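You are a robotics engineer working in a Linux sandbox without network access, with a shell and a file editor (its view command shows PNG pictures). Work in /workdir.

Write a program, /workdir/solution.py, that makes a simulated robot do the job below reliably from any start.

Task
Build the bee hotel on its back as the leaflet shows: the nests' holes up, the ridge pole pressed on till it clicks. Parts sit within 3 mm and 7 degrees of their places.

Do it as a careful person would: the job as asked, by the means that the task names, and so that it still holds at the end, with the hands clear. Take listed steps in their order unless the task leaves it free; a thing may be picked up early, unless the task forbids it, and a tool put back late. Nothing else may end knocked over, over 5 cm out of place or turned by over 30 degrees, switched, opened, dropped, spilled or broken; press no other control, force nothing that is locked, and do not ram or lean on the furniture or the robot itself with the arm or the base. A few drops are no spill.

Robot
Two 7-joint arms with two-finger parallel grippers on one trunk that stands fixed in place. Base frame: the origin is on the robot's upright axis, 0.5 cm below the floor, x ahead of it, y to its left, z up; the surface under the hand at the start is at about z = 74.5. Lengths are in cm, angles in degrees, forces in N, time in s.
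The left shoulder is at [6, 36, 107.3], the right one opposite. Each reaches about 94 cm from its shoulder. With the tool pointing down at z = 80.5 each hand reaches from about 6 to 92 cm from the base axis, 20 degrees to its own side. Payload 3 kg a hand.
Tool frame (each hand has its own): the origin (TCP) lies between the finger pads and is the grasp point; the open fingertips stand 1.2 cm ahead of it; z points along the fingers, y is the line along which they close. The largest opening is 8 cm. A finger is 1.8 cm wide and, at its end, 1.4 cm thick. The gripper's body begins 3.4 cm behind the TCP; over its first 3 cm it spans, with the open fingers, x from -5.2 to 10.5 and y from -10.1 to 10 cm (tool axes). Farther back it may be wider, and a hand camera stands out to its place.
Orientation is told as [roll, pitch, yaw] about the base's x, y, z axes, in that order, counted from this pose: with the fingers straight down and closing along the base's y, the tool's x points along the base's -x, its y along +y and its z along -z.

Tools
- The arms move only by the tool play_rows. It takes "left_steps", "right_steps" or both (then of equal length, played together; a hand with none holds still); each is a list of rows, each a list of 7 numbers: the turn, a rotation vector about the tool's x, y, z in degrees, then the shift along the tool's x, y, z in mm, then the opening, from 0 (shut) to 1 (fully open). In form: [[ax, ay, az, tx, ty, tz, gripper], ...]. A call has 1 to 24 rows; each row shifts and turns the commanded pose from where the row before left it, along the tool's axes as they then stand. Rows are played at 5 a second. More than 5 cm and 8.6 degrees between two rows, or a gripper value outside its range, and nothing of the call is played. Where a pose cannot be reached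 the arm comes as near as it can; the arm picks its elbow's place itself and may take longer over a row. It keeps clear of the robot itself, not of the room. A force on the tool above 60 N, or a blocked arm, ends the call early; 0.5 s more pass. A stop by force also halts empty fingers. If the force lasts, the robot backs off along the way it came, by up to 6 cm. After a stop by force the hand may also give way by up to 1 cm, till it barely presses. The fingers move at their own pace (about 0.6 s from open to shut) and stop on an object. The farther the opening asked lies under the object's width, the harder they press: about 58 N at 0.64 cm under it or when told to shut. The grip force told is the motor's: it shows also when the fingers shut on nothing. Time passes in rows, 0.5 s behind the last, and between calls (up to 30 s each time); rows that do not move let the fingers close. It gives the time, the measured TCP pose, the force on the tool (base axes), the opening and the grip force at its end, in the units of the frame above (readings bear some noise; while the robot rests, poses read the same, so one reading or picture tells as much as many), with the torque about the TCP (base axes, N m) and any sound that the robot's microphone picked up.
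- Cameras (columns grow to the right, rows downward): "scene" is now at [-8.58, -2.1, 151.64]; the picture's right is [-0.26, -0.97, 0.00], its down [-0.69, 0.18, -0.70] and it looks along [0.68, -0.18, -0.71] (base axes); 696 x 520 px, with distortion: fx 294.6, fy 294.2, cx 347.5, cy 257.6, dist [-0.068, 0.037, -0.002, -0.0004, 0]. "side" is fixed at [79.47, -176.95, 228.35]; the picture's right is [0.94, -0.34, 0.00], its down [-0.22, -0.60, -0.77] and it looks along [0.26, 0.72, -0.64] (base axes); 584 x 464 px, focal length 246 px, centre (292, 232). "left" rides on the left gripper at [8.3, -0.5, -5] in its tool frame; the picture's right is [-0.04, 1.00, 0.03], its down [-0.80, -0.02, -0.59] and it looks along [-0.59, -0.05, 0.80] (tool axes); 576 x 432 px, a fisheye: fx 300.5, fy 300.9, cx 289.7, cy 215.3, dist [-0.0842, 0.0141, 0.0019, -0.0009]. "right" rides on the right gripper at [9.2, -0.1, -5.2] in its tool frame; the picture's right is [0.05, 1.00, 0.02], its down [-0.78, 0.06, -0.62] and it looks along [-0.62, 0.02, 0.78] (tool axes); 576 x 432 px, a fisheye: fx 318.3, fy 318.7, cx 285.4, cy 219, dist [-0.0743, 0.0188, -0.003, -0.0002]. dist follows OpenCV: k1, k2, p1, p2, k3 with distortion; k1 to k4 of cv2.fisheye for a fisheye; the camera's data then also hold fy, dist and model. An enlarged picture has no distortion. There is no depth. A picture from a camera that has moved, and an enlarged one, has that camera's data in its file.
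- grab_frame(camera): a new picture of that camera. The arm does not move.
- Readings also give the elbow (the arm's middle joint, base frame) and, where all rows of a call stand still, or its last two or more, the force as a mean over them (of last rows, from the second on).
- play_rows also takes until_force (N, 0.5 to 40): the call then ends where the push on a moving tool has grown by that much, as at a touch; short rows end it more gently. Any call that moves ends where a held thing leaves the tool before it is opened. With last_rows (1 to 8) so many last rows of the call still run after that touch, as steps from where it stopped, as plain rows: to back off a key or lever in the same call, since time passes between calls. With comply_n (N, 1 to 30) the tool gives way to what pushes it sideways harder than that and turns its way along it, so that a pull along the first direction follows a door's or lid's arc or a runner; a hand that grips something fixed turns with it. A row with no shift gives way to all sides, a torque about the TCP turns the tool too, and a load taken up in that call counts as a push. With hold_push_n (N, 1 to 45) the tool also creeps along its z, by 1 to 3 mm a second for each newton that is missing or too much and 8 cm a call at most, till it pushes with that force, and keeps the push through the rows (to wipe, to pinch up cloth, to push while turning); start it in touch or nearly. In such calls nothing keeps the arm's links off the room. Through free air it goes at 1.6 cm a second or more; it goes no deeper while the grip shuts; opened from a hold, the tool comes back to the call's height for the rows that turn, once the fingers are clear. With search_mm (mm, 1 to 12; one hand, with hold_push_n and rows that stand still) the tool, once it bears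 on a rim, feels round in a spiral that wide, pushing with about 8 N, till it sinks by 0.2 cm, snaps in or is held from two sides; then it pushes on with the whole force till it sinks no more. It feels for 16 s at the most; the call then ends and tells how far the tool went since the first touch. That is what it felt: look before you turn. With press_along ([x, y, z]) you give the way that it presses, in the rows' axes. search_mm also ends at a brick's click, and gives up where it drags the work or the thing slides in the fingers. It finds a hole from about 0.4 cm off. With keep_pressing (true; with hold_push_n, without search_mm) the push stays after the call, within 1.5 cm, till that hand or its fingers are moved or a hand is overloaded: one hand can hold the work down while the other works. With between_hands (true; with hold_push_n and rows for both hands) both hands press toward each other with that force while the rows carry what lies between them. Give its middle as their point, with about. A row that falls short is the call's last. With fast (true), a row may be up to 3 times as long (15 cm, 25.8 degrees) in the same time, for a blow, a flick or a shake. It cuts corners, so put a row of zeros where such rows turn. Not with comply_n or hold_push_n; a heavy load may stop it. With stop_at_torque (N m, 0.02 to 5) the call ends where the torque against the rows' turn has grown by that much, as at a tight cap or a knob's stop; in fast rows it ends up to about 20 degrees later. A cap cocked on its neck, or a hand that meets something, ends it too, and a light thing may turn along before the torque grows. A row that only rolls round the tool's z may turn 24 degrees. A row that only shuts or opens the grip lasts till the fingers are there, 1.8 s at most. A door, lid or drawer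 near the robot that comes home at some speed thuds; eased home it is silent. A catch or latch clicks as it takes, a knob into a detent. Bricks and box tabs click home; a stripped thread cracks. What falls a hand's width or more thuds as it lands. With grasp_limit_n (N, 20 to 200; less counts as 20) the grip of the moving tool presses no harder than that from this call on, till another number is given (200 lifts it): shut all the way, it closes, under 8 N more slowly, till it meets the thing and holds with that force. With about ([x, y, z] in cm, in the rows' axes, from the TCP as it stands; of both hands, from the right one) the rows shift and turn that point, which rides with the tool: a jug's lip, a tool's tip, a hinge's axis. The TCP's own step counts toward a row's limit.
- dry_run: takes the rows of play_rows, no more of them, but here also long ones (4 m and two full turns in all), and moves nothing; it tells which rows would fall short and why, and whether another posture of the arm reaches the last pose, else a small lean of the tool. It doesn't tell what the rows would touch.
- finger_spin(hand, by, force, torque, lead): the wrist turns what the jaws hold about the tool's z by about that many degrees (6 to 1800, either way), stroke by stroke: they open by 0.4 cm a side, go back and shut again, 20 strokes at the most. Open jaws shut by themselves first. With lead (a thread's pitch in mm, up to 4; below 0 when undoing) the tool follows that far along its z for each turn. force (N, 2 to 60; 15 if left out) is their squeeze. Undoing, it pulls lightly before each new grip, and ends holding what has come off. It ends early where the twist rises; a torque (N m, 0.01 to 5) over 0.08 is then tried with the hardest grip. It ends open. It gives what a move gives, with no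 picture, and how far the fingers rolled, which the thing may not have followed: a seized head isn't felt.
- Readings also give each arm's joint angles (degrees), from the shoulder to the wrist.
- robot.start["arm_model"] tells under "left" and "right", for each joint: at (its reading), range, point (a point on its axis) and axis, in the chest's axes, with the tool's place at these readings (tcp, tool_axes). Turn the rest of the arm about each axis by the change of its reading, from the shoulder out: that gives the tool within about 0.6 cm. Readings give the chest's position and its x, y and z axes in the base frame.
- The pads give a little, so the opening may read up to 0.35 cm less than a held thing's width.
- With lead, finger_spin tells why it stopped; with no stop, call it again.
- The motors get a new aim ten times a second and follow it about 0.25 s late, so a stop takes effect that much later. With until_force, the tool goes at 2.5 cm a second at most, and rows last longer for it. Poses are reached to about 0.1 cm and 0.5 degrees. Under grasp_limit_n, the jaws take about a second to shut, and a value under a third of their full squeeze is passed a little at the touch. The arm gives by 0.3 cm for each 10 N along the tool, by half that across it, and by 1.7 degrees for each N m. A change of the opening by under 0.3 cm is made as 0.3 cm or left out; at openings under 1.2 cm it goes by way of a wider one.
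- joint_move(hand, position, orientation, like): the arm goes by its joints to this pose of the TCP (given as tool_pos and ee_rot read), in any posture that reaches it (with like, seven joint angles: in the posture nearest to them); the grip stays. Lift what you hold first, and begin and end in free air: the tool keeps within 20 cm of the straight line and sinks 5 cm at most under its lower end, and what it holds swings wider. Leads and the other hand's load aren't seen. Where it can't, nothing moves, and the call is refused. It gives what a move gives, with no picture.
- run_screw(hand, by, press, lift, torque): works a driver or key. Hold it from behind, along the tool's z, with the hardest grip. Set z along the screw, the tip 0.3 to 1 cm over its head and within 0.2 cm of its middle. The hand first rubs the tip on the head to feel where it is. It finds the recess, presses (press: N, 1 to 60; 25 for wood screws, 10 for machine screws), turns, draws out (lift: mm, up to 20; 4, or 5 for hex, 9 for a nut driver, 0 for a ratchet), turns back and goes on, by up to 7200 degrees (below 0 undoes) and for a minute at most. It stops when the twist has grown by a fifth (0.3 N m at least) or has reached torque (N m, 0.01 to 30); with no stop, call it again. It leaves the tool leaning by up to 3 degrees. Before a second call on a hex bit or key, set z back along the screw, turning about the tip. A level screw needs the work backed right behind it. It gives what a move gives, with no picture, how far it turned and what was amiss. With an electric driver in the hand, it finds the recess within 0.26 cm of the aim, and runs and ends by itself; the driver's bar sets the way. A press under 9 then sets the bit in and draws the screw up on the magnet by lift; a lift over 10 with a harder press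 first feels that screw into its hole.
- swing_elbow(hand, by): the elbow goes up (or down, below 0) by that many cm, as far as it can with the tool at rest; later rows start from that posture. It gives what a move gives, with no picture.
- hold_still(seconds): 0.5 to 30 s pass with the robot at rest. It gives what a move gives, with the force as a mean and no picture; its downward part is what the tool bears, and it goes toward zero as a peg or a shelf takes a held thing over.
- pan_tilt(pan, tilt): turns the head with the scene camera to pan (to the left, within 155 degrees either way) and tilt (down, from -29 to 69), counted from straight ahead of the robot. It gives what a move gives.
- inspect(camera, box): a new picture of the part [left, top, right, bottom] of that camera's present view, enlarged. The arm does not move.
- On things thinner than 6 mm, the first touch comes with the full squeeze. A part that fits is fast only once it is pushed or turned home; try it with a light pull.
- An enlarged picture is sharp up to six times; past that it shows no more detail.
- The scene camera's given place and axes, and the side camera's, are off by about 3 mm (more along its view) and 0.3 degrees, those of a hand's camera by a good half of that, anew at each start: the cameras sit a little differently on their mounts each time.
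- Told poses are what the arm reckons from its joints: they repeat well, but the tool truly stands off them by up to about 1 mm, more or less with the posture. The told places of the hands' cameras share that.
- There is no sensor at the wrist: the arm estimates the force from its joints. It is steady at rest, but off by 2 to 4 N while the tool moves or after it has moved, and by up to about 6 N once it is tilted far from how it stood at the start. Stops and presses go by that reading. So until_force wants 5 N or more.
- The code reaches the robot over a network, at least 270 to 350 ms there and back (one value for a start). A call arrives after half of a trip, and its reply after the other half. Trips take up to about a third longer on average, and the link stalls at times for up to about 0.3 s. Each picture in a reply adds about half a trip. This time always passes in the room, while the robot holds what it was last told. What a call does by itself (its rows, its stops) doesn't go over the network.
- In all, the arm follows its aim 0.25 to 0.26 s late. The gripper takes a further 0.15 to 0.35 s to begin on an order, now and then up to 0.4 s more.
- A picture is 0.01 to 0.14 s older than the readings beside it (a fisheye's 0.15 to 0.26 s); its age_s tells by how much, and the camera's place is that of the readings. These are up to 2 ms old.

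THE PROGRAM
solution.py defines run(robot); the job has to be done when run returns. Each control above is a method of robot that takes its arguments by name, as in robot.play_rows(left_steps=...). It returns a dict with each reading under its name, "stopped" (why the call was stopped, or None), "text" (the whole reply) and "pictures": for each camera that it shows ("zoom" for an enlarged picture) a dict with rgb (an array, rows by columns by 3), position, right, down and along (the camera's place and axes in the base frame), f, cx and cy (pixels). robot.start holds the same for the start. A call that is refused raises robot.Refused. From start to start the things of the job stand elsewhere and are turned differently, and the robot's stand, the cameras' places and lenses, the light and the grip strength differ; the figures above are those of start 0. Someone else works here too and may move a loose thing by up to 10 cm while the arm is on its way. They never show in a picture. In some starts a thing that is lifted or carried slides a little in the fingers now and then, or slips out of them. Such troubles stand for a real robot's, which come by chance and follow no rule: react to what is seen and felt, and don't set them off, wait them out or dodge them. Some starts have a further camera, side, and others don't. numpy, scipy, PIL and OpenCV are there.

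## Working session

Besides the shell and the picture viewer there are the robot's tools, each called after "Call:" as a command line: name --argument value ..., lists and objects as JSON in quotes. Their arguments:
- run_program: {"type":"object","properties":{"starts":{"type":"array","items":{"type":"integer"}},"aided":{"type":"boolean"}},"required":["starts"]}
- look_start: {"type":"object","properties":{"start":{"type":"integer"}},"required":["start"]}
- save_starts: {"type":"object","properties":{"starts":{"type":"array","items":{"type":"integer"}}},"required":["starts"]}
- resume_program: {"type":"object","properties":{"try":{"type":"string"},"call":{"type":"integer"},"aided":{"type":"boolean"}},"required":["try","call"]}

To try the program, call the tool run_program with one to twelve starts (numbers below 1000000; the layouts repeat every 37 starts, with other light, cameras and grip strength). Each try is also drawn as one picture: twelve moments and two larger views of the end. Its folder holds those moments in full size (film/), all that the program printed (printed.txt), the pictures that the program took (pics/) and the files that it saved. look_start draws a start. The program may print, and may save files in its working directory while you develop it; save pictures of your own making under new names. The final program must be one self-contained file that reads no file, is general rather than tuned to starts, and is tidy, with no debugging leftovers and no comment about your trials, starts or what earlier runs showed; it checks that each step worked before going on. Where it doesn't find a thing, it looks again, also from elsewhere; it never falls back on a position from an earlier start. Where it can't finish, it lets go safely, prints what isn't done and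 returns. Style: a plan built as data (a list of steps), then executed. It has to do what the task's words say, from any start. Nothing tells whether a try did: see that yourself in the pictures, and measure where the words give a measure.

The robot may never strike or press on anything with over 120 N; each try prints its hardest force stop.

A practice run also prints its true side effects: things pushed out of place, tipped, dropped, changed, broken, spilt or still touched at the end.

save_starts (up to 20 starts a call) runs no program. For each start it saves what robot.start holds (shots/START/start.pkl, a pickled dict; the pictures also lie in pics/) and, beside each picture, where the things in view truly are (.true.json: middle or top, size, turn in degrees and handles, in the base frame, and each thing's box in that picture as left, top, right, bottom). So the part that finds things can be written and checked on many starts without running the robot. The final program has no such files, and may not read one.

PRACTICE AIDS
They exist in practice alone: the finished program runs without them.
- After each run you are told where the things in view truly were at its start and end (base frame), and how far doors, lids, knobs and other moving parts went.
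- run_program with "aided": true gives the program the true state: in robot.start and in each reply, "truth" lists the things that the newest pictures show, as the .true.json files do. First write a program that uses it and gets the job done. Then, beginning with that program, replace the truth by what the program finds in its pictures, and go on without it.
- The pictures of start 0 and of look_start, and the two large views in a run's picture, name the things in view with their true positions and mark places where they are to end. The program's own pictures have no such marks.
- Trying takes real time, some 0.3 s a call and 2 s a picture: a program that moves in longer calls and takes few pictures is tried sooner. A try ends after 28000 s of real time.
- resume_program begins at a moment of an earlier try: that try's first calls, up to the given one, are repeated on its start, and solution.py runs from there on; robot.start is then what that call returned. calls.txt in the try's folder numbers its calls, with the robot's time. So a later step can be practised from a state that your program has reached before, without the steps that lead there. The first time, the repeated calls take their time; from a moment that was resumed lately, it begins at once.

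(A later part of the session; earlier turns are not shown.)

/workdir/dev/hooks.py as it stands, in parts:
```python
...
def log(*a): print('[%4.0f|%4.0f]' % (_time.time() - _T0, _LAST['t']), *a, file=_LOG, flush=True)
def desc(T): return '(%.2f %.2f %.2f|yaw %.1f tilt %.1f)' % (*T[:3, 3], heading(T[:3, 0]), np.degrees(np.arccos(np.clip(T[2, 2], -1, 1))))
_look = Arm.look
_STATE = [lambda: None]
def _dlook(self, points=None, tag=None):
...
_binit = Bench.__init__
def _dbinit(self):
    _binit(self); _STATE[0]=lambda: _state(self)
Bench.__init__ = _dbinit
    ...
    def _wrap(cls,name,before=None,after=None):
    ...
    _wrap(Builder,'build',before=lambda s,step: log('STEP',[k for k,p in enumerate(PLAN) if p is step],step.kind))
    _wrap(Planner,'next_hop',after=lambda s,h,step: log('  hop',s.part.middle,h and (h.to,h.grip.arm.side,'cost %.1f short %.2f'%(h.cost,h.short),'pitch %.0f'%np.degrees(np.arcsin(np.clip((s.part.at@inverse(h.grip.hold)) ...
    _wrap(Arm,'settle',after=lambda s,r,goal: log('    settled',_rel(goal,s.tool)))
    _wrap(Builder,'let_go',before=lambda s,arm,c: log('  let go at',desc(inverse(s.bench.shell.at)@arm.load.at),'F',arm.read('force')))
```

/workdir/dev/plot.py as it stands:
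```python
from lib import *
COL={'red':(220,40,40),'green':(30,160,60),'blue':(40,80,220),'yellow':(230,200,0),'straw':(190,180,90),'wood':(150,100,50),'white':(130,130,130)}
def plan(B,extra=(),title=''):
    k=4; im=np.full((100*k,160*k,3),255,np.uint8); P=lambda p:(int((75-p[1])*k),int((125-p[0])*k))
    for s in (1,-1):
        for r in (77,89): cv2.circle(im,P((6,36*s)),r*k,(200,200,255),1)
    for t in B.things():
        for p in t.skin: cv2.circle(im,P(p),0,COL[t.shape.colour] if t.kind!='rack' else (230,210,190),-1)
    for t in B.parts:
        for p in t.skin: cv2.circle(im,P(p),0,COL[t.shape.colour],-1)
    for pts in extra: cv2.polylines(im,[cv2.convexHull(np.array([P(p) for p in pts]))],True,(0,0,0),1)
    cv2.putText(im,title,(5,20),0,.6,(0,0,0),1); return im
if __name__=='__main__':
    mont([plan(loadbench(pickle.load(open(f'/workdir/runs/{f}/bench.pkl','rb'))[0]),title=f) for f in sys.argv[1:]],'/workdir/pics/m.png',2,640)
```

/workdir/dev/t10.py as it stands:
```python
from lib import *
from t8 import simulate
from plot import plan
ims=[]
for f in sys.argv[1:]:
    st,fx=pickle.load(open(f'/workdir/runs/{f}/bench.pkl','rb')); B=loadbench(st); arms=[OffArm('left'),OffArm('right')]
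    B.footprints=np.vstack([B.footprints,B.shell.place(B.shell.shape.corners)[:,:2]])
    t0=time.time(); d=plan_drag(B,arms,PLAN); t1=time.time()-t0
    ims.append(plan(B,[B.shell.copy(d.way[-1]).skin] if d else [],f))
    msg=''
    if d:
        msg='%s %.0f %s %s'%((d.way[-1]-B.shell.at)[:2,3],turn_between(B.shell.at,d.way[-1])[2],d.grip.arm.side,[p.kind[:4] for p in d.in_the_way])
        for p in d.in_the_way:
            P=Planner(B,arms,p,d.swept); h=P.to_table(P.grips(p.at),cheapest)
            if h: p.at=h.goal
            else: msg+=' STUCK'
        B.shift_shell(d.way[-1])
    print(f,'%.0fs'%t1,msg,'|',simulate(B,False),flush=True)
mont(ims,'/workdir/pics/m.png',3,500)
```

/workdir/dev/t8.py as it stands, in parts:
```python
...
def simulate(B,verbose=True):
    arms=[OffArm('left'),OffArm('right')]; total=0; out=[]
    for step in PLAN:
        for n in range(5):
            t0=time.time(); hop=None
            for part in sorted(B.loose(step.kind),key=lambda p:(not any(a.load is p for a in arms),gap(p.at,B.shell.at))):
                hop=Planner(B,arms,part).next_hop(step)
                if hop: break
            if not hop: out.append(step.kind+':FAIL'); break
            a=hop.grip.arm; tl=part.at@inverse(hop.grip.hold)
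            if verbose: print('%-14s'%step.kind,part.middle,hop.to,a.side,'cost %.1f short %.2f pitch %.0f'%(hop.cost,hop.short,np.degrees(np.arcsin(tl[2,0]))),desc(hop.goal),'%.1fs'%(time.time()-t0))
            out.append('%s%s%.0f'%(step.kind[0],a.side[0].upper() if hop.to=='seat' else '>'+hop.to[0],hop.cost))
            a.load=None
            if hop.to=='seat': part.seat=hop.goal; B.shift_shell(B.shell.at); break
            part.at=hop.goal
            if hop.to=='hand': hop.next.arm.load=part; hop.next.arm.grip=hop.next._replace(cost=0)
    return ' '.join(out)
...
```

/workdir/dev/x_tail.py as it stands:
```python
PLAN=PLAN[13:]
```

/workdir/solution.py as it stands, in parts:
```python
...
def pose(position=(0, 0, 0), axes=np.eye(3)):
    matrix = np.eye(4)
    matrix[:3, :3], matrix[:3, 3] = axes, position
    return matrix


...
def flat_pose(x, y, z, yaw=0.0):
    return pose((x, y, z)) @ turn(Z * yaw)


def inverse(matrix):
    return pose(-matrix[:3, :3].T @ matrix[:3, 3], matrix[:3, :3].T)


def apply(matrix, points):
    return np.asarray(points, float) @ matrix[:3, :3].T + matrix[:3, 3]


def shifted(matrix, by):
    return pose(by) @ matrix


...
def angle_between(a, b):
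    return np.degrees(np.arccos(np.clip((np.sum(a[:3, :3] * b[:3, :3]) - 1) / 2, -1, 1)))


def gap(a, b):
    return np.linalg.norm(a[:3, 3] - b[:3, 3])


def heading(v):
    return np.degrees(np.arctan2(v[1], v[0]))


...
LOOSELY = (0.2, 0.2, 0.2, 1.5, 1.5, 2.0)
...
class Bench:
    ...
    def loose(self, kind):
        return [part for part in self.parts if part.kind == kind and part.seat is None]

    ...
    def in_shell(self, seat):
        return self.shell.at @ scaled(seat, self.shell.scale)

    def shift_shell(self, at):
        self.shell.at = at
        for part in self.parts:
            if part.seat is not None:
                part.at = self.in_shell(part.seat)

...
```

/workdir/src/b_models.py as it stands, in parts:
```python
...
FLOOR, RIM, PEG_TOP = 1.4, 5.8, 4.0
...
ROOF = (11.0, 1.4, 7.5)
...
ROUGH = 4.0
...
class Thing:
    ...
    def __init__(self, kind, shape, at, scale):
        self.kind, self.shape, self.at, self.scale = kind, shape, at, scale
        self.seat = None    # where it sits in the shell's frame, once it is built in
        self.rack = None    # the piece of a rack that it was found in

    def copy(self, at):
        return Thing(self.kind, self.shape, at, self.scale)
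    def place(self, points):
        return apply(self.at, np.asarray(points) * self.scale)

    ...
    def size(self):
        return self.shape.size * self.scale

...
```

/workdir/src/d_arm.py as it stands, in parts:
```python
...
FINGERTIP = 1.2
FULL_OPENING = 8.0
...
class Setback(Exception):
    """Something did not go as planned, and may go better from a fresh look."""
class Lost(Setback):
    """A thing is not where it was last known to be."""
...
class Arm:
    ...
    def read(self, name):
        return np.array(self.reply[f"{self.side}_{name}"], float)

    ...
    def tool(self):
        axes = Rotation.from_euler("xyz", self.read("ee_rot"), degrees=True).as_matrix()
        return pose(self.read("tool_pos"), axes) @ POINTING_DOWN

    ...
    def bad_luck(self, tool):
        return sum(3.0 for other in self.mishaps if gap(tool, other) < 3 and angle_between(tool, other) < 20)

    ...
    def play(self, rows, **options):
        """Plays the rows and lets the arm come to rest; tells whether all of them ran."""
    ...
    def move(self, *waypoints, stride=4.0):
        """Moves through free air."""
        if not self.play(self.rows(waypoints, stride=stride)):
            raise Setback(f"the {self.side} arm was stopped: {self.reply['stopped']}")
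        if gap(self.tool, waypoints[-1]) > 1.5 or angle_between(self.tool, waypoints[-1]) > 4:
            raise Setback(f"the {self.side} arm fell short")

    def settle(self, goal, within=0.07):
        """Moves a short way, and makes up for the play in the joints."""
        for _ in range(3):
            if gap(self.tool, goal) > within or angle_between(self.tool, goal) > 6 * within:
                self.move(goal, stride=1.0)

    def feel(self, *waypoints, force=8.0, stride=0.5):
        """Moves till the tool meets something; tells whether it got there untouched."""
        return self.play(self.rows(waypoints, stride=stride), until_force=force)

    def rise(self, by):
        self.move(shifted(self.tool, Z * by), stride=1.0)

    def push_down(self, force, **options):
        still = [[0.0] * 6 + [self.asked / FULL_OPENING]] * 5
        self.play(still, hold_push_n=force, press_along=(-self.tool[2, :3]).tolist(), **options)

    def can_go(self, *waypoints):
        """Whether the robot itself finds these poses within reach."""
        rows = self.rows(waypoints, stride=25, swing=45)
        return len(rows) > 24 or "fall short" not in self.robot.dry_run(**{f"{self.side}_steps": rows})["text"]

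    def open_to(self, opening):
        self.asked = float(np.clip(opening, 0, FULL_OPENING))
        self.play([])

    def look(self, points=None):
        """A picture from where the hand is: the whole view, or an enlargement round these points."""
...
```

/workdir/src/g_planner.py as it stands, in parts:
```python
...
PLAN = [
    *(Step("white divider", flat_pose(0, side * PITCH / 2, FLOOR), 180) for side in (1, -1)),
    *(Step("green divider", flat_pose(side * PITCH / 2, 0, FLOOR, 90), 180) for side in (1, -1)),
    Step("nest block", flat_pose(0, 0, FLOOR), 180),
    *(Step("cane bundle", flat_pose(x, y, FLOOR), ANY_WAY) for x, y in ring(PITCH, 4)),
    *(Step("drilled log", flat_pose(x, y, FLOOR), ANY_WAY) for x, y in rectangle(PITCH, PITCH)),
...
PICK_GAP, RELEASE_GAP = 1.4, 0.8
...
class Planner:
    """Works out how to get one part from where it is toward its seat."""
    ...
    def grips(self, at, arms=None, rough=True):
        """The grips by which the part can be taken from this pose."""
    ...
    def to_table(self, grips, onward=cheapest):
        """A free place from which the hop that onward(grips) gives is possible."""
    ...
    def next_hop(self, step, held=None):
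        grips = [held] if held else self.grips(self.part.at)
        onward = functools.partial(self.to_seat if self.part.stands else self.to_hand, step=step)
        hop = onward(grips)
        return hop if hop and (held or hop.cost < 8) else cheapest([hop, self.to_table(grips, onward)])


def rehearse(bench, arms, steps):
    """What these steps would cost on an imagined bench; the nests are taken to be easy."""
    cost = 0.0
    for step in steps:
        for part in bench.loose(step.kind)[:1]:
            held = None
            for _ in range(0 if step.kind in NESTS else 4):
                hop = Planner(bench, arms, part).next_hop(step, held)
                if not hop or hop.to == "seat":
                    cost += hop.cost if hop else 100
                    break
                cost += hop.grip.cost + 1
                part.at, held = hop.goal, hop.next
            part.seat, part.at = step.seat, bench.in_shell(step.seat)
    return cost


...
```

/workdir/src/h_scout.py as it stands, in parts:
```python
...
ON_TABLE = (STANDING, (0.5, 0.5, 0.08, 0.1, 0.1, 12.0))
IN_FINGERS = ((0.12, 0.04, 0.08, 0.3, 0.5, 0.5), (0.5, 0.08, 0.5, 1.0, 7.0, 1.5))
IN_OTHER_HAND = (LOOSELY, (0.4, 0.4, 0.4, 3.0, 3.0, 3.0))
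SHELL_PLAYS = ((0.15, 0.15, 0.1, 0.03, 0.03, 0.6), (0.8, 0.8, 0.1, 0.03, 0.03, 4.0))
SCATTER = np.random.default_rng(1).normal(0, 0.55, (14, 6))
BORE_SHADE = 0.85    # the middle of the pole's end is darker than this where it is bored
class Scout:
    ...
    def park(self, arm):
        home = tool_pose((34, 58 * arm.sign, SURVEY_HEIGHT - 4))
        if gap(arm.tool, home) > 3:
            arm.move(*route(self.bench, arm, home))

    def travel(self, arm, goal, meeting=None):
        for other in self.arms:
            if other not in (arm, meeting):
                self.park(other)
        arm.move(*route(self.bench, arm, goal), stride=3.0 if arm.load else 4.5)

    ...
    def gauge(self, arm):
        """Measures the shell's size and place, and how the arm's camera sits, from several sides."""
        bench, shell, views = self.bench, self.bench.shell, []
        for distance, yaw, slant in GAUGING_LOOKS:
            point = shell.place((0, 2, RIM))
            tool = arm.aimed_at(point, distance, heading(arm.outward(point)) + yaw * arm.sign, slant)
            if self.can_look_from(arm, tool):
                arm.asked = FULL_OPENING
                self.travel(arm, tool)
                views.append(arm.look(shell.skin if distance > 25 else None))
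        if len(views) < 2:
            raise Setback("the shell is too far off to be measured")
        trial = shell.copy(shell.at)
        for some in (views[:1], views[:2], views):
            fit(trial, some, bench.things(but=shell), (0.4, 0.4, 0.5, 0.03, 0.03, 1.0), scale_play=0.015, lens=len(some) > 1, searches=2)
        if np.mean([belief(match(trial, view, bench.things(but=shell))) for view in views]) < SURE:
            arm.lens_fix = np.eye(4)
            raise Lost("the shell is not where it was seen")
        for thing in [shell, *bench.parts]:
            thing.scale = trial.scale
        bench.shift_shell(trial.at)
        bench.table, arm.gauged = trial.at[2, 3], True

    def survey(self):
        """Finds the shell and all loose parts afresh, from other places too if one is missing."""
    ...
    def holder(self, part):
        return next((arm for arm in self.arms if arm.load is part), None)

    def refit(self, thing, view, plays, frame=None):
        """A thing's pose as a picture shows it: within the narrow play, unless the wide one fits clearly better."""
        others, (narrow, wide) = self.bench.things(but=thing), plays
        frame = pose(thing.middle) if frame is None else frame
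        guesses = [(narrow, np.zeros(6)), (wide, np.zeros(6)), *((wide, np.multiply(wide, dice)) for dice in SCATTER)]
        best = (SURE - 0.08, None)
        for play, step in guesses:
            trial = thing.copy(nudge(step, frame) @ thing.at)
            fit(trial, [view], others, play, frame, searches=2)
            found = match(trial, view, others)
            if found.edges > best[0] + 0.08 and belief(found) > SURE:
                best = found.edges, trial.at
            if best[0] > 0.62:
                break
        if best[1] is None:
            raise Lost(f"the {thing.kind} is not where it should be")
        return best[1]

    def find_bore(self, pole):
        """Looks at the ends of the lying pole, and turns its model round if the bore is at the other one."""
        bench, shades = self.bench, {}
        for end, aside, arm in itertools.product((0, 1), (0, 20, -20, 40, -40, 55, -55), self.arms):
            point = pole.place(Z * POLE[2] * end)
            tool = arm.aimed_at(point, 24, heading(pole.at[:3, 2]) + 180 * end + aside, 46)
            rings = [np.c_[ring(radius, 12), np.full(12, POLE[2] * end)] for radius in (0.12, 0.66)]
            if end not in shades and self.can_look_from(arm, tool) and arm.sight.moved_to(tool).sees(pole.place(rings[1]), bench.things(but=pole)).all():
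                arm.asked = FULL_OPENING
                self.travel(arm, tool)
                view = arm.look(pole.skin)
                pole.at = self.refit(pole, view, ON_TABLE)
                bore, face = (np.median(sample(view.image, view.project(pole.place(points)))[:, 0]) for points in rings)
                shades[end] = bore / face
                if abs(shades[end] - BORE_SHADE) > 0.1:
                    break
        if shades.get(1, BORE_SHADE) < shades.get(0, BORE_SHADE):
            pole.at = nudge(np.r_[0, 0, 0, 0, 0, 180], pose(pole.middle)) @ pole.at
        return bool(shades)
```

```bash
cd /workdir/dev; (OMP_NUM_THREADS=1 nohup python3 t10.py $(for i in $(seq 0 18); do echo L/$i; done) > /tmp/p1.txt 2>&1 &); (OMP_NUM_THREADS=1 nohup python3 t10.py $(for i in $(seq 19 36); do echo L/$i; done) > /tmp/p2.txt 2>&1 &); sleep 3; cd ..; cat src/i_builder.py; sed -n '/def park/,/def gauge/p' src/h_scout.py
```

```text
# ---------------------------------------------------------------------------- building


class Builder(Scout):
    """Carries out the plan."""

    def pick(self, part, grip):
        arm, giver = grip.arm, self.holder(part)
        width = grip.clamp.width * part.scale

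        def above(by):
            return shifted(part.at @ inverse(grip.hold), Z * by)

        arm.asked = min(FULL_OPENING, width + PICK_GAP)
        self.travel(arm, above(5), meeting=giver)
        part.at = self.refit(part, arm.look(), IN_OTHER_HAND if giver else ON_TABLE)
        if not arm.can_go(above(0)) or not arm.feel(above(3.5), above(0)):
            raise Setback(f"the fingers did not get round the {part.kind}")
        arm.settle(above(0), within=0.12)
        arm.open_to(0)
        if abs(arm.opening + 0.1 - width) > (1.5 if grip.clamp.cost == ROUGH else 0.2 + 0.08 * width):
            arm.open_to(width + PICK_GAP)
            raise Lost(f"the fingers missed the {part.kind}")
        arm.load, arm.grip = part, grip._replace(cost=0.0)
        if giver:
            self.let_go(giver, PICK_GAP)
            giver.move(giver.tool @ pose(-Z * 14), stride=2.0)
        else:
            arm.rise(2.5)

    def let_go(self, arm, clear_by):
        arm.load = None
        arm.open_to(arm.opening + 0.1 + clear_by)

    def check_load(self, arm, view):
        """Makes sure that the part is still in the fingers, and sees how it sits in them."""
        part = arm.load
        if arm.opening < 0.4 * arm.grip.clamp.width:
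            arm.load = None
            raise Lost(f"the {part.kind} slipped out of the fingers")
        part.at = self.refit(part, view, IN_FINGERS, arm.tool)
        arm.grip = arm.grip._replace(hold=inverse(arm.tool) @ part.at)

    def check_shell(self, view):
        bench = self.bench
        bench.shift_shell(flat_pose(*bench.shell.at[:2, 3], bench.table, heading(bench.shell.at[:3, 0])))
        bench.shift_shell(self.refit(bench.shell, view, SHELL_PLAYS))

    def carry(self, arm, goal):
        self.travel(arm, goal @ inverse(arm.grip.hold))
        view = arm.look()
        self.check_load(arm, view)
        return view

    def set_down(self, arm, goal):
        self.carry(arm, shifted(goal, Z * 1.5))
        arm.settle(shifted(goal @ inverse(arm.grip.hold), Z * 0.8))
        arm.feel(shifted(arm.tool, -Z * 1.0), force=6, stride=0.15)
        self.let_go(arm, PICK_GAP)
        arm.rise(4)

    def insert(self, arm, step, hop):
        """Lines the part up over its seat, feels it in and lets it go."""
        bench, part = self.bench, arm.load

        def over_seat(height, aside=0.0):
            return bench.in_shell(shifted(hop.goal, Z * (height - FLOOR) + aside * step.seat[:3, 1]))

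        def tool_at(*place):
            return over_seat(*place) @ inverse(arm.grip.hold)

        def left_to(height):
            return part.at[2, 3] - over_seat(height)[2, 3]

        self.check_shell(self.carry(arm, over_seat(FLOOR + ROOF[2] + 1.0, step.aside)))
        way = [tool_at(height, step.aside) for height in (FLOOR + ROOF[2] + 0.5, step.entry + 0.5)]
        if not arm.can_go(tool_at(FLOOR + hop.short)) or not arm.feel(*way):
            raise Setback(f"the {part.kind} did not get down to its seat")
        view = arm.look()
        self.check_load(arm, view)
        self.check_shell(view)
        arm.settle(tool_at(step.entry + 0.35))
        if not arm.feel(shifted(arm.tool, -Z * left_to(step.entry - 0.7)), force=6, stride=0.15):
            arm.push_down(9, search_mm=3)
            if left_to(step.entry - 0.5) > 0:
                raise Setback(f"the {part.kind} did not find its way in")
        end = FLOOR + hop.short
        if left_to(end) > 0.05:
            arm.feel(shifted(arm.tool, -Z * (left_to(end) + 0.15 * (hop.short == 0))), force=12, stride=0.25)
        for force in (15, 30, 45):
            if left_to(end) > 0.2 and not (hop.short and left_to(step.entry - 0.9) < 0):
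                arm.push_down(force, search_mm=2)
        if left_to(end) > 0.25 and not hop.short:
            raise Setback(f"the {part.kind} stuck on its way down")
        self.let_go(arm, RELEASE_GAP)
        part.seat = hop.goal

    def press(self, arm, part, step):
        """Presses a part home with the shut fingers."""
        top = self.bench.in_shell(part.seat @ pose((0, -0.6 * (part.kind == "gable block"), part.shape.size[2])))[:3, 3]
        tool = pose(top, arm.tool[:3, :3])
        tips = apply(tool, box((-0.9, 0.9), (0,), (FINGERTIP,)))
        tool = shifted(tool, top - (tips.mean(axis=0) if np.ptp(tips[:, 2]) < 0.1 else tips[tips[:, 2].argmin()]))
        high = part.at[2, 3] - self.bench.in_shell(part.seat)[2, 3] + 0.7
        arm.rise(tool[2, 3] + high - arm.tool[2, 3])
        arm.open_to(0)
        arm.settle(shifted(tool, Z * high))
        arm.feel(shifted(tool, -Z * 0.3), force=8, stride=0.25)
        for force in (20, 35, 45):
            if arm.tool[2, 3] > tool[2, 3] + 0.1 or step.clicks and not arm.heard_click:
                arm.push_down(force)
        arm.rise(1.0)

    def build(self, step):
        """One step of the plan, from wherever its part is now."""
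        bench = self.bench
        for _ in range(5):
            parts = sorted(bench.loose(step.kind), key=lambda part: (not self.holder(part), gap(part.at, bench.shell.at)))
            if not parts:
                raise Lost(f"no {step.kind} is to be seen")
            for part in parts:
                if step.clicks and not part.stands and not self.holder(part):
                    self.find_bore(part)
                hop = Planner(bench, self.arms, part).next_hop(step)
                if hop or self.holder(part):
                    break
            if not hop:
                raise Setback(f"no way was found to bring the {step.kind} to its seat")
            arm = hop.grip.arm
            if not arm.load:
                self.pick(part, hop.grip)
            if hop.to == "table":
                self.set_down(arm, hop.goal)
            elif hop.to == "hand":
                self.carry(arm, hop.goal)
                self.pick(part, hop.next)
            else:
                arm.heard_click = False
                self.insert(arm, step, hop)
                if step.entry < RIM:
                    self.press(arm, part, step)
                arm.rise(5)
                self.check_shell(arm.look())
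                return


def run(robot):
    builder = Builder(robot)
    builder.survey()
    for arm in builder.arms:
        if not arm.gauged:
            builder.gauge(arm)
    for step in PLAN:
        builder.build(step)
    for arm in builder.arms:
        builder.park(arm)
    def park(self, arm):
        home = tool_pose((34, 58 * arm.sign, SURVEY_HEIGHT - 4))
        if gap(arm.tool, home) > 3:
            arm.move(*route(self.bench, arm, home))

    def travel(self, arm, goal, meeting=None):
        for other in self.arms:
            if other not in (arm, meeting):
                self.park(other)
        arm.move(*route(self.bench, arm, goal), stride=3.0 if arm.load else 4.5)

    def can_look_from(self, arm, tool):
        return (arm.reaches(tool, FULL_STRETCH - 1) and tool[2, 3] > self.bench.table + 12
                and min(clearance(arm, tool, FULL_OPENING, self.bench.cloud())) > 2)

    def overview(self, shift=(0, 0)):
        """Enlarged pictures of the whole table; the leaflet is looked for on the way."""
        views, wide = [], []
        for arm, (x, y) in itertools.product(self.arms, np.add(SURVEY_SPOTS, shift)):
            arm.asked = FULL_OPENING
            self.travel(arm, tool_pose((x, y * arm.sign, SURVEY_HEIGHT)))
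            views.append(arm.look([(x + ahead, y * arm.sign, USUAL_TABLE + 4) for ahead in (-11, 48)]))
            if not self.bench.leaflet and x < 60 and y < 45:
                wide.append(arm.look())
        if wide:
            self.bench.find_leaflet(wide)
        return views

    def gauge(self, arm):
```

```bash
cd /workdir && cat > src/i_builder.py <<'E'
# ---------------------------------------------------------------------------- building

ATTEMPTS = 8


class Builder(Scout):
    """Carries out the plan."""

    def grasp(self, thing, grip):
        arm, giver = grip.arm, self.holder(thing)
        width = grip.clamp.width * thing.scale

        def above(by):
            return shifted(thing.at @ inverse(grip.hold), Z * by)

        arm.asked = min(FULL_OPENING, width + PICK_GAP)
        self.travel(arm, above(5), meeting=giver)
        thing.at = self.refit(thing, arm.look(), IN_OTHER_HAND if giver else ON_TABLE)
        if not arm.can_go(above(0)) or not arm.feel(above(3.5), above(0)):
            raise Setback(f"the fingers did not get round the {thing.kind}")
        arm.settle(above(0), within=0.12)
        arm.open_to(0)
        if abs(arm.opening + 0.1 - width) > 0.2 + (0.55 if grip.clamp.cost == ROUGH else 0.08) * width:
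            arm.open_to(max(width, arm.opening) + PICK_GAP)
            raise Lost(f"the fingers missed the {thing.kind}")
        arm.load, arm.grip = thing, grip._replace(cost=0.0)

    def pick(self, part, grip):
        arm, giver = grip.arm, self.holder(part)
        self.grasp(part, grip)
        if giver:
            self.let_go(giver, PICK_GAP)
            giver.move(giver.tool @ pose(-Z * 14), stride=2.0)
        else:
            arm.rise(2.5)
        if grip.clamp.cost == ROUGH:
            part.at = self.refit(part, arm.look(), TURNED, pose(arm.tool[:3, 3]))
            arm.grip = arm.grip._replace(hold=inverse(arm.tool) @ part.at)

    def let_go(self, arm, clear_by):
        arm.load = None
        arm.open_to(arm.opening + 0.1 + clear_by)

    def check_load(self, arm, view):
        """Sees how the part sits in the fingers; if it has slid far, its way has to be planned anew."""
        part, before = arm.load, arm.grip.hold
        part.at = self.refit(part, view, IN_FINGERS, arm.tool)
        arm.grip = arm.grip._replace(hold=inverse(arm.tool) @ part.at)
        if gap(before, arm.grip.hold) > 0.45 or angle_between(before, arm.grip.hold) > 4:
            raise Setback(f"the {part.kind} slid in the fingers")

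    def check_shell(self, view):
        bench = self.bench
        bench.shift_shell(flat_pose(*bench.shell.at[:2, 3], bench.table, heading(bench.shell.at[:3, 0])))
        bench.shift_shell(self.refit(bench.shell, view, SHELL_PLAYS))

    def carry(self, arm, goal):
        self.travel(arm, goal @ inverse(arm.grip.hold))
        view = arm.look()
        self.check_load(arm, view)
        return view

    def set_down(self, arm, goal):
        self.travel(arm, shifted(goal @ inverse(arm.grip.hold), Z * 1.5))
        arm.settle(shifted(goal @ inverse(arm.grip.hold), Z * 1.5), within=0.15)
        arm.feel(shifted(goal @ inverse(arm.grip.hold), -Z * 0.15), force=6, stride=0.2)
        self.let_go(arm, PICK_GAP)
        arm.rise(4)

    def insert(self, arm, step, hop):
        """Lines the part up over its seat, feels it in and lets it go."""
        bench, part = self.bench, arm.load

        def over_seat(height, aside=0.0):
            return bench.in_shell(shifted(hop.goal, Z * (height - FLOOR) + aside * step.seat[:3, 1]))

        def tool_at(*place):
            return over_seat(*place) @ inverse(arm.grip.hold)

        def left_to(height):
            return part.at[2, 3] - over_seat(height)[2, 3]

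        self.check_shell(self.carry(arm, over_seat(FLOOR + ROOF[2] + 1.0, step.aside)))
        way = [tool_at(height, step.aside) for height in (FLOOR + ROOF[2] + 0.5, step.entry + 0.5)]
        if not arm.can_go(tool_at(FLOOR + hop.short)) or not arm.feel(*way):
            raise Setback(f"the {part.kind} did not get down to its seat")
        view = arm.look()
        self.check_load(arm, view)
        self.check_shell(view)
        arm.settle(tool_at(step.entry + 0.35))
        if not arm.feel(shifted(arm.tool, -Z * left_to(step.entry - 0.7)), force=6, stride=0.15):
            arm.push_down(9, search_mm=3)
            if left_to(step.entry - 0.5) > 0:
                raise Setback(f"the {part.kind} did not find its way in")
        end = FLOOR + hop.short
        if left_to(end) > 0.05:
            arm.feel(shifted(arm.tool, -Z * (left_to(end) + 0.15 * (hop.short == 0))), force=12, stride=0.3)
        for force in (15, 30):
            if left_to(end) > 0.25:
                arm.push_down(force, search_mm=2)
        if left_to(end) > 1.0:
            raise Setback(f"the {part.kind} stuck on its way down")
        self.let_go(arm, RELEASE_GAP)
        part.seat = hop.goal
        arm.rise(5)

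    def press(self, arm, part, clicks):
        """Presses a part home with the shut fingers."""
        top = part.place((*part.shape.corners[:, :2].mean(axis=0), part.shape.size[2]))
        tips = (np.clip(-6 * arm.tool[2, 0], -0.9, 0.9), 0, FINGERTIP)
        home = shifted(arm.tool, top - apply(arm.tool, tips))
        arm.asked = 0.0
        arm.move(shifted(home, Z * 3.3), stride=0.5)
        arm.feel(shifted(home, -Z * 0.3), stride=0.25)
        for force in (20, 35, 45):
            if not arm.heard_click and (clicks or arm.tool[2, 3] > home[2, 3] + 0.1):
                arm.push_down(force)
        arm.rise(3.5)

    def height_over_seat(self, arm, part):
        """Looks whether a part is in its seat, and how far it stands proud."""
        view = arm.look()
        self.check_shell(view)
        seen = self.refit(part, view, IN_SEAT, part.at)
        return (apply(seen, part.shape.corners) - apply(part.at, part.shape.corners))[:, 2].max()

    def make_fast(self, arm, part, step):
        arm.heard_click = False
        if step.clicks or self.height_over_seat(arm, part) > 0.18:
            self.press(arm, part, step.clicks)
            if self.height_over_seat(arm, part) > 0.28:
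                raise Setback(f"the {part.kind} does not go home")

    def next_hop(self, step):
        """The part to use for a step, and the next carry that it needs."""
        held = [(arm.load, arm.grip) for arm in self.arms if arm.load]
        choices = held or [(part, None) for part in self.bench.loose(step.kind)]
        for part, grip in choices:
            if step.clicks and not grip:
                self.find_bore(part)
            hop = Planner(self.bench, self.arms, part).next_hop(step, grip)
            if hop:
                return part, hop
        raise Lost(f"the {step.kind} cannot be brought to its seat" if choices else f"no {step.kind} is to be seen")

    def build(self, step):
        """One step of the plan, from wherever its part is now."""
        for _ in range(9):
            part, hop = self.next_hop(step)
            arm = hop.grip.arm
            if not arm.load:
                self.pick(part, hop.grip)
            elif hop.to == "table":
                self.carry(arm, shifted(hop.goal, Z * 1.5))
                self.set_down(arm, hop.goal)
            elif hop.to == "hand":
                self.carry(arm, hop.goal)
                self.pick(part, hop.next)
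            else:
                self.insert(arm, step, hop)
                return self.make_fast(arm, part, step)
        raise Setback(f"the {step.kind} got no nearer to its seat")

    def put_aside(self, part, keep_free=np.zeros((0, 3))):
        """Stands a part on a free spot, from the hand or from where it is."""
        for _ in range(2):
            arm, planner = self.holder(part), Planner(self.bench, self.arms, part, keep_free)
            hop = planner.to_table([arm.grip] if arm else planner.grips(part.at))
            if not hop:
                raise Setback(f"there is no free place for the {part.kind}")
            if arm:
                return self.set_down(arm, hop.goal)
            self.pick(part, hop.grip)

    def place_shell(self, steps):
        """Slides the shell to where these steps are in reach, if they are not."""
        bench = self.bench
        drag = plan_drag(bench, self.arms, steps)
        if drag:
            arm = drag.grip.arm
            for part in drag.in_the_way:
                self.put_aside(part, drag.swept)
            self.grasp(bench.shell, drag.grip)
            arrived = arm.feel(*(at @ inverse(drag.grip.hold) for at in drag.way), force=25, stride=1.0)
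            self.let_go(arm, PICK_GAP)
            arm.rise(8)
            self.check_shell(arm.look())
            if not arrived:
                raise Lost("the shell met something on its way")

    def recover(self, trouble):
        """Takes the working hand clear after a setback, and looks round afresh if something is lost."""
        lost = isinstance(trouble, Lost)
        for arm in self.arms:
            arm.play([])
            arm.mishaps.append(arm.tool)
            if arm.load and arm.opening < 0.3 * arm.grip.clamp.width:
                arm.load, lost = None, True
            if arm.tool[2, 3] < self.bench.table + 16:
                arm.rise(min(7, self.bench.table + 17 - arm.tool[2, 3]))
        if lost:
            for arm in self.arms:
                if arm.load:
                    self.put_aside(arm.load)
            self.survey()

    def insist(self, action, *arguments):
        trouble = None
        for _ in range(ATTEMPTS):
            try:
                if trouble:
                    self.recover(trouble)
                return action(*arguments)
            except Setback as setback:
                trouble = setback
        raise trouble

    def prepare(self):
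        self.insist(self.survey)
        self.insist(self.place_shell, PLAN)
        for arm in self.arms:
            if not arm.gauged:
                self.insist(self.gauge, arm)

    def stand_clear(self):
        for arm in self.arms:
            if arm.load:
                self.put_aside(arm.load)
            arm.asked = FULL_OPENING
            self.park(arm)


def run(robot):
    builder, left = Builder(robot), list(PLAN)
    try:
        builder.prepare()
        while left:
            builder.insist(builder.build, left[0])
            left.pop(0)
        print("The bee hotel is built.")
    except (Setback, robot.Refused) as trouble:
        print(f"Stopped, as {trouble}. Not built in: {', '.join(step.kind for step in left)}.")
    builder.stand_clear()
E
python3 - <<'E'
p='src/h_scout.py'; s=open(p).read()
s=s.replace('''SHELL_PLAYS =''','''TURNED = (LOOSELY, (0.6, 0.6, 0.4, 5.0, 5.0, 36.0))
IN_SEAT = ((0.08, 0.08, 0.06, 0.3, 0.3, 1.5), (0.12, 0.12, 1.2, 2.0, 2.0, 4.0))
SHELL_PLAYS =''')
s=s.replace("SCATTER = np.random.default_rng(1).normal(0, 0.55, (14, 6))","SCATTER = np.random.default_rng(1).permuted(np.linspace([-1.25] * 6, 1.25, 16), axis=0)")
s=s.replace("*((wide, np.multiply(wide, dice)) for dice in SCATTER)]","*((np.multiply(wide, 0.5), dice * wide) for dice in SCATTER)]")
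s=s.replace('''        bench, shades = self.bench, {}
        for end, aside, arm in itertools.product((0, 1), (0, 20, -20, 40, -40, 55, -55), self.arms):
''','''        bench, shades = self.bench, {}
        if pole.known_way_up:
            return
        for aside, end, arm in itertools.product((0, 20, -20, 40, -40, 55, -55), (0, 1), self.arms):
''')
s=s.replace("        return bool(shades)\n","        pole.known_way_up = bool(shades)\n")
s=s.replace('''        if len(views) < 2:
            raise Setback("the shell is too far off to be measured")
''','''        if len(views) < 2:
            return
''')
s=s.replace("bench.table, arm.gauged = trial.at[2, 3], True","bench.table, arm.gauged = trial.at[2, 3], len(views) > 4")
open(p,'w').write(s)
p='src/b_models.py'; s=open(p).read()
s=s.replace('''that it was found in
''','''that it was found in
        self.known_way_up = kind != "ridge pole"
''')
open(p,'w').write(s)
p='src/g_planner.py'; s=open(p).read()
s=s.replace("        hop = onward(grips)\n        return hop if","        hop = onward(grips) if self.part.known_way_up else None\n        return hop if")
s=s.replace("            held = None\n","            held, part.known_way_up = None, True\n")
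open(p,'w').write(s)
p='src/d_arm.py'; s=open(p).read()
s=s.replace("gap(tool, other) < 3 and angle_between(tool, other) < 20","gap(tool, other) < 10 and angle_between(tool, other) < 10")
open(p,'w').write(s)
p='dev/hooks.py'; s=open(p).read()
s=s.replace("lambda s,r,goal: log('    settled'","lambda s,r,goal,**k: log('    settled'").replace("lambda s,h,step: log('  hop'","lambda s,h,step,held=None: s.bench is _BENCH[0] and log('  hop'")
s=s.replace("_binit(self); ","_binit(self); _BENCH[:]=[self]; ").replace("_STATE = [lambda: None]","_STATE = [lambda: None]; _BENCH=[]")
s+='''    _wrap(Builder,'recover',before=lambda s,t: log('!!! RECOVER',type(t).__name__,t))
    _wrap(Builder,'height_over_seat',after=lambda s,r,arm,part: log('  proud %.2f'%r))
    _wrap(Builder,'put_aside',before=lambda s,part,*a: log('  aside',part.kind,part.middle))
    _wrap(Scout,'find_bore',after=lambda s,r,pole: log('  bore',pole.known_way_up,desc(pole.at)))
    _pd=plan_drag
    def plan_drag(b,a,s):
        d=_pd(b,a,s); log('drag',d and (desc(b.shell.at),desc(d.way[-1]),d.grip.arm.side,[p.kind for p in d.in_the_way])); return d
    _run=run
    def run(robot):
        try: _run(robot); log('END')
        except Exception:
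            import traceback; log('CRASH',traceback.format_exc()); print('CRASH')
'''
open(p,'w').write(s)
p='dev/t8.py'; s=open(p).read()
s=s.replace("hop=Planner(B,arms,part).next_hop(step)","part.known_way_up=True; hop=Planner(B,arms,part).next_hop(step,next((a.grip for a in arms if a.load is part),None))")
open(p,'w').write(s)
E
dev/build.sh dev/hooks.py dev/x_tail.py; python3 -m pyflakes solution.py 2>&1 | head; cat /tmp/p1.txt /tmp/p2.txt | sed 's/ [cd][LR][0-3]\b//g'
```

```text
1717 solution.py
python3.13: No module named pyflakes
L/0 29s [ 0. -2.] 30 right [] | wR0 wR0 gR0 gR0 nR1 g>t9 gR4 rR1 rR0 r>h8 rR0
L/1 27s  | wR6 wL2 gL2 gR0 nR3 gable block:FAIL roof board:FAIL roof board:FAIL r>t25 r>h6 rR1
L/2 27s [-8.  0.] 0 right ['dril'] | wL0 wL0 gL0 gR0 nR1 cR4 g>t11 gR4 rL0 rL0 r>t12 r>h0 rL0
L/19 6s [-14.   8.] 0 right ['gabl'] STUCK | wL0 wR1 gR1 gL0 nL1 gable block:FAIL rL0 rL0 r>h2 rL0
L/20 31s [-12.   4.] 30 right ['cane'] | wL0 wL0 gL0 gL0 nR1 gL5 rL0 rL0 r>h2 rL0
L/21 35s  | wR0 wR0 gR0 gR0 nR1 gR5 rR0 rR0 r>t15 r>h2 rR0
L/22 13s [-14.   0.] 0 right ['cane'] | wL0 wL0 gR0 gR0 nR1 gL4 rL0 rL0 r>h0 rL0
```

Call:
run_program --starts '[88,78]'

```text
start 88: the program ran to its end; ended at 477 s after 201 calls; force stops 0; side effects: bh ridge is still touched; picture: runs/013_start88/film.png
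truly, at the start (base frame, cm): bee hotel shell middle [68.6, 1.5, 77.5], turned -158.0 degrees; slotted divider middle [49.4, 16.4, 77.6], turned 112.0 degrees; slotted divider middle [53.0, 17.9, 77.6], turned 112.0 degrees; slotted divider middle [56.6, 19.4, 77.6], turned 112.0 degrees; slotted divider middle [60.2, 20.8, 77.6], turned 112.0 degrees; drilled log middle [59.9, -31.3, 77.8], turned 39.0 degrees; cane bundle middle [46.7, 4.5, 77.8], turned 119.0 degrees; drilled log middle [63.5, -24.2, 77.8], turned 160.0 degrees; cane bundle middle [92.9, -35.9, 77.8], turned -72.0 degrees; slotted nest block middle [86.0, -19.4, 77.8], turned -43.0 degrees; cane bundle middle [74.3, -46.3, 77.8], turned -108.0 degrees; drilled log middle [65.8, -39.5, 77.8], turned -71.0 degrees; cane bundle middle [51.2, -4.1, 77.8], turned 158.0 degrees; drilled log middle [76.2, -18.2, 77.8], turned -33.0 degrees; gable block middle [68.7, 36.5, 76.8], turned -55.0 degrees; roof board middle [49.0, 35.1, 79.1], turned 48.0 degrees
truly, at the end (base frame, cm): bee hotel shell middle [60.6, -4.1, 77.5], turned -128.0 degrees; slotted divider middle [52.6, 17.9, 77.5], turned 119.0 degrees; slotted divider middle [56.1, 19.7, 77.5], turned 119.0 degrees; slotted divider middle [59.5, 21.6, 77.6], turned 119.0 degrees; slotted divider middle [62.8, 23.3, 77.6], turned 119.0 degrees; drilled log middle [59.9, -31.3, 77.8], turned 39.0 degrees; cane bundle middle [46.7, 4.5, 77.8], turned 119.0 degrees; drilled log middle [63.5, -24.2, 77.8], turned 160.0 degrees; cane bundle middle [92.9, -35.9, 77.8], turned -72.0 degrees; slotted nest block middle [86.0, -19.4, 77.8], turned -43.0 degrees; cane bundle middle [74.3, -46.3, 77.8], turned -108.0 degrees; drilled log middle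 [65.8, -39.5, 77.8], turned -71.0 degrees; cane bundle middle [56.0, -20.0, 77.8], turned 160.0 degrees; drilled log middle [76.2, -18.2, 77.8], turned -33.0 degrees; gable block middle [65.8, -8.0, 78.1], turned -128.0 degrees; roof board middle [69.4, -3.7, 79.7], turned 83.0 degrees
Stopped, as the left arm fell short. Not built in: ridge pole.
CRASH

start 78: the program ran to its end; ended at 365 s after 165 calls; force stops 0; side effects: bh ridge is still touched; picture: runs/013_start78/film.png
truly, at the start (base frame, cm): bee hotel shell middle [64.5, 10.6, 77.7], turned -84.0 degrees; slotted divider middle [51.7, 28.6, 77.8], turned 114.0 degrees; slotted divider middle [55.3, 30.2, 77.8], turned 114.0 degrees; slotted divider middle [59.5, 30.5, 77.8], turned 114.0 degrees; slotted divider middle [62.6, 33.4, 77.8], turned 114.0 degrees; drilled log middle [64.3, -25.3, 78.0], turned 108.0 degrees; cane bundle middle [60.8, -5.3, 78.0], turned -173.0 degrees; drilled log middle [55.9, -31.6, 78.0], turned -44.0 degrees; cane bundle middle [82.1, -8.4, 78.0], turned 66.0 degrees; slotted nest block middle [74.8, -24.0, 78.0], turned 113.0 degrees; cane bundle middle [47.8, 0.6, 78.0], turned 52.0 degrees; drilled log middle [72.1, -17.4, 78.0], turned 134.0 degrees; cane bundle middle [51.6, -16.0, 78.0], turned -139.0 degrees; drilled log middle [79.3, 6.8, 78.0], turned -118.0 degrees; gable block middle [74.7, 36.7, 77.0], turned -78.0 degrees; roof board middle [45.0, 42.1, 79.3], turned 104.0 degrees
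truly, at the end (base frame, cm): bee hotel shell middle [64.9, 10.6, 77.7], turned -84.0 degrees; slotted divider middle [51.7, 28.6, 77.8], turned 114.0 degrees; slotted divider middle [55.3, 30.2, 77.8], turned 114.0 degrees; slotted divider middle [59.5, 30.5, 77.8], turned 114.0 degrees; slotted divider middle [62.6, 33.4, 77.8], turned 114.0 degrees; drilled log middle [64.3, -25.3, 78.0], turned 108.0 degrees; cane bundle middle [60.8, -5.3, 78.0], turned -173.0 degrees; drilled log middle [55.9, -31.6, 78.0], turned -44.0 degrees; cane bundle middle [82.1, -8.4, 78.0], turned 66.0 degrees; slotted nest block middle [74.8, -24.0, 78.0], turned 113.0 degrees; cane bundle middle [47.8, 0.6, 78.0], turned 52.0 degrees; drilled log middle [72.1, -17.4, 78.0], turned 134.0 degrees; cane bundle middle [51.6, -16.0, 78.0], turned -139.0 degrees; drilled log middle [79.3, 6.8, 78.0], turned -118.0 degrees; gable block middle [71.5, 11.3, 78.4], turned -84.0 degrees; roof board middle [71.1, 17.0, 79.9], turned 127.0 degrees
Stopped, as the left arm fell short. Not built in: ridge pole.
CRASH
```

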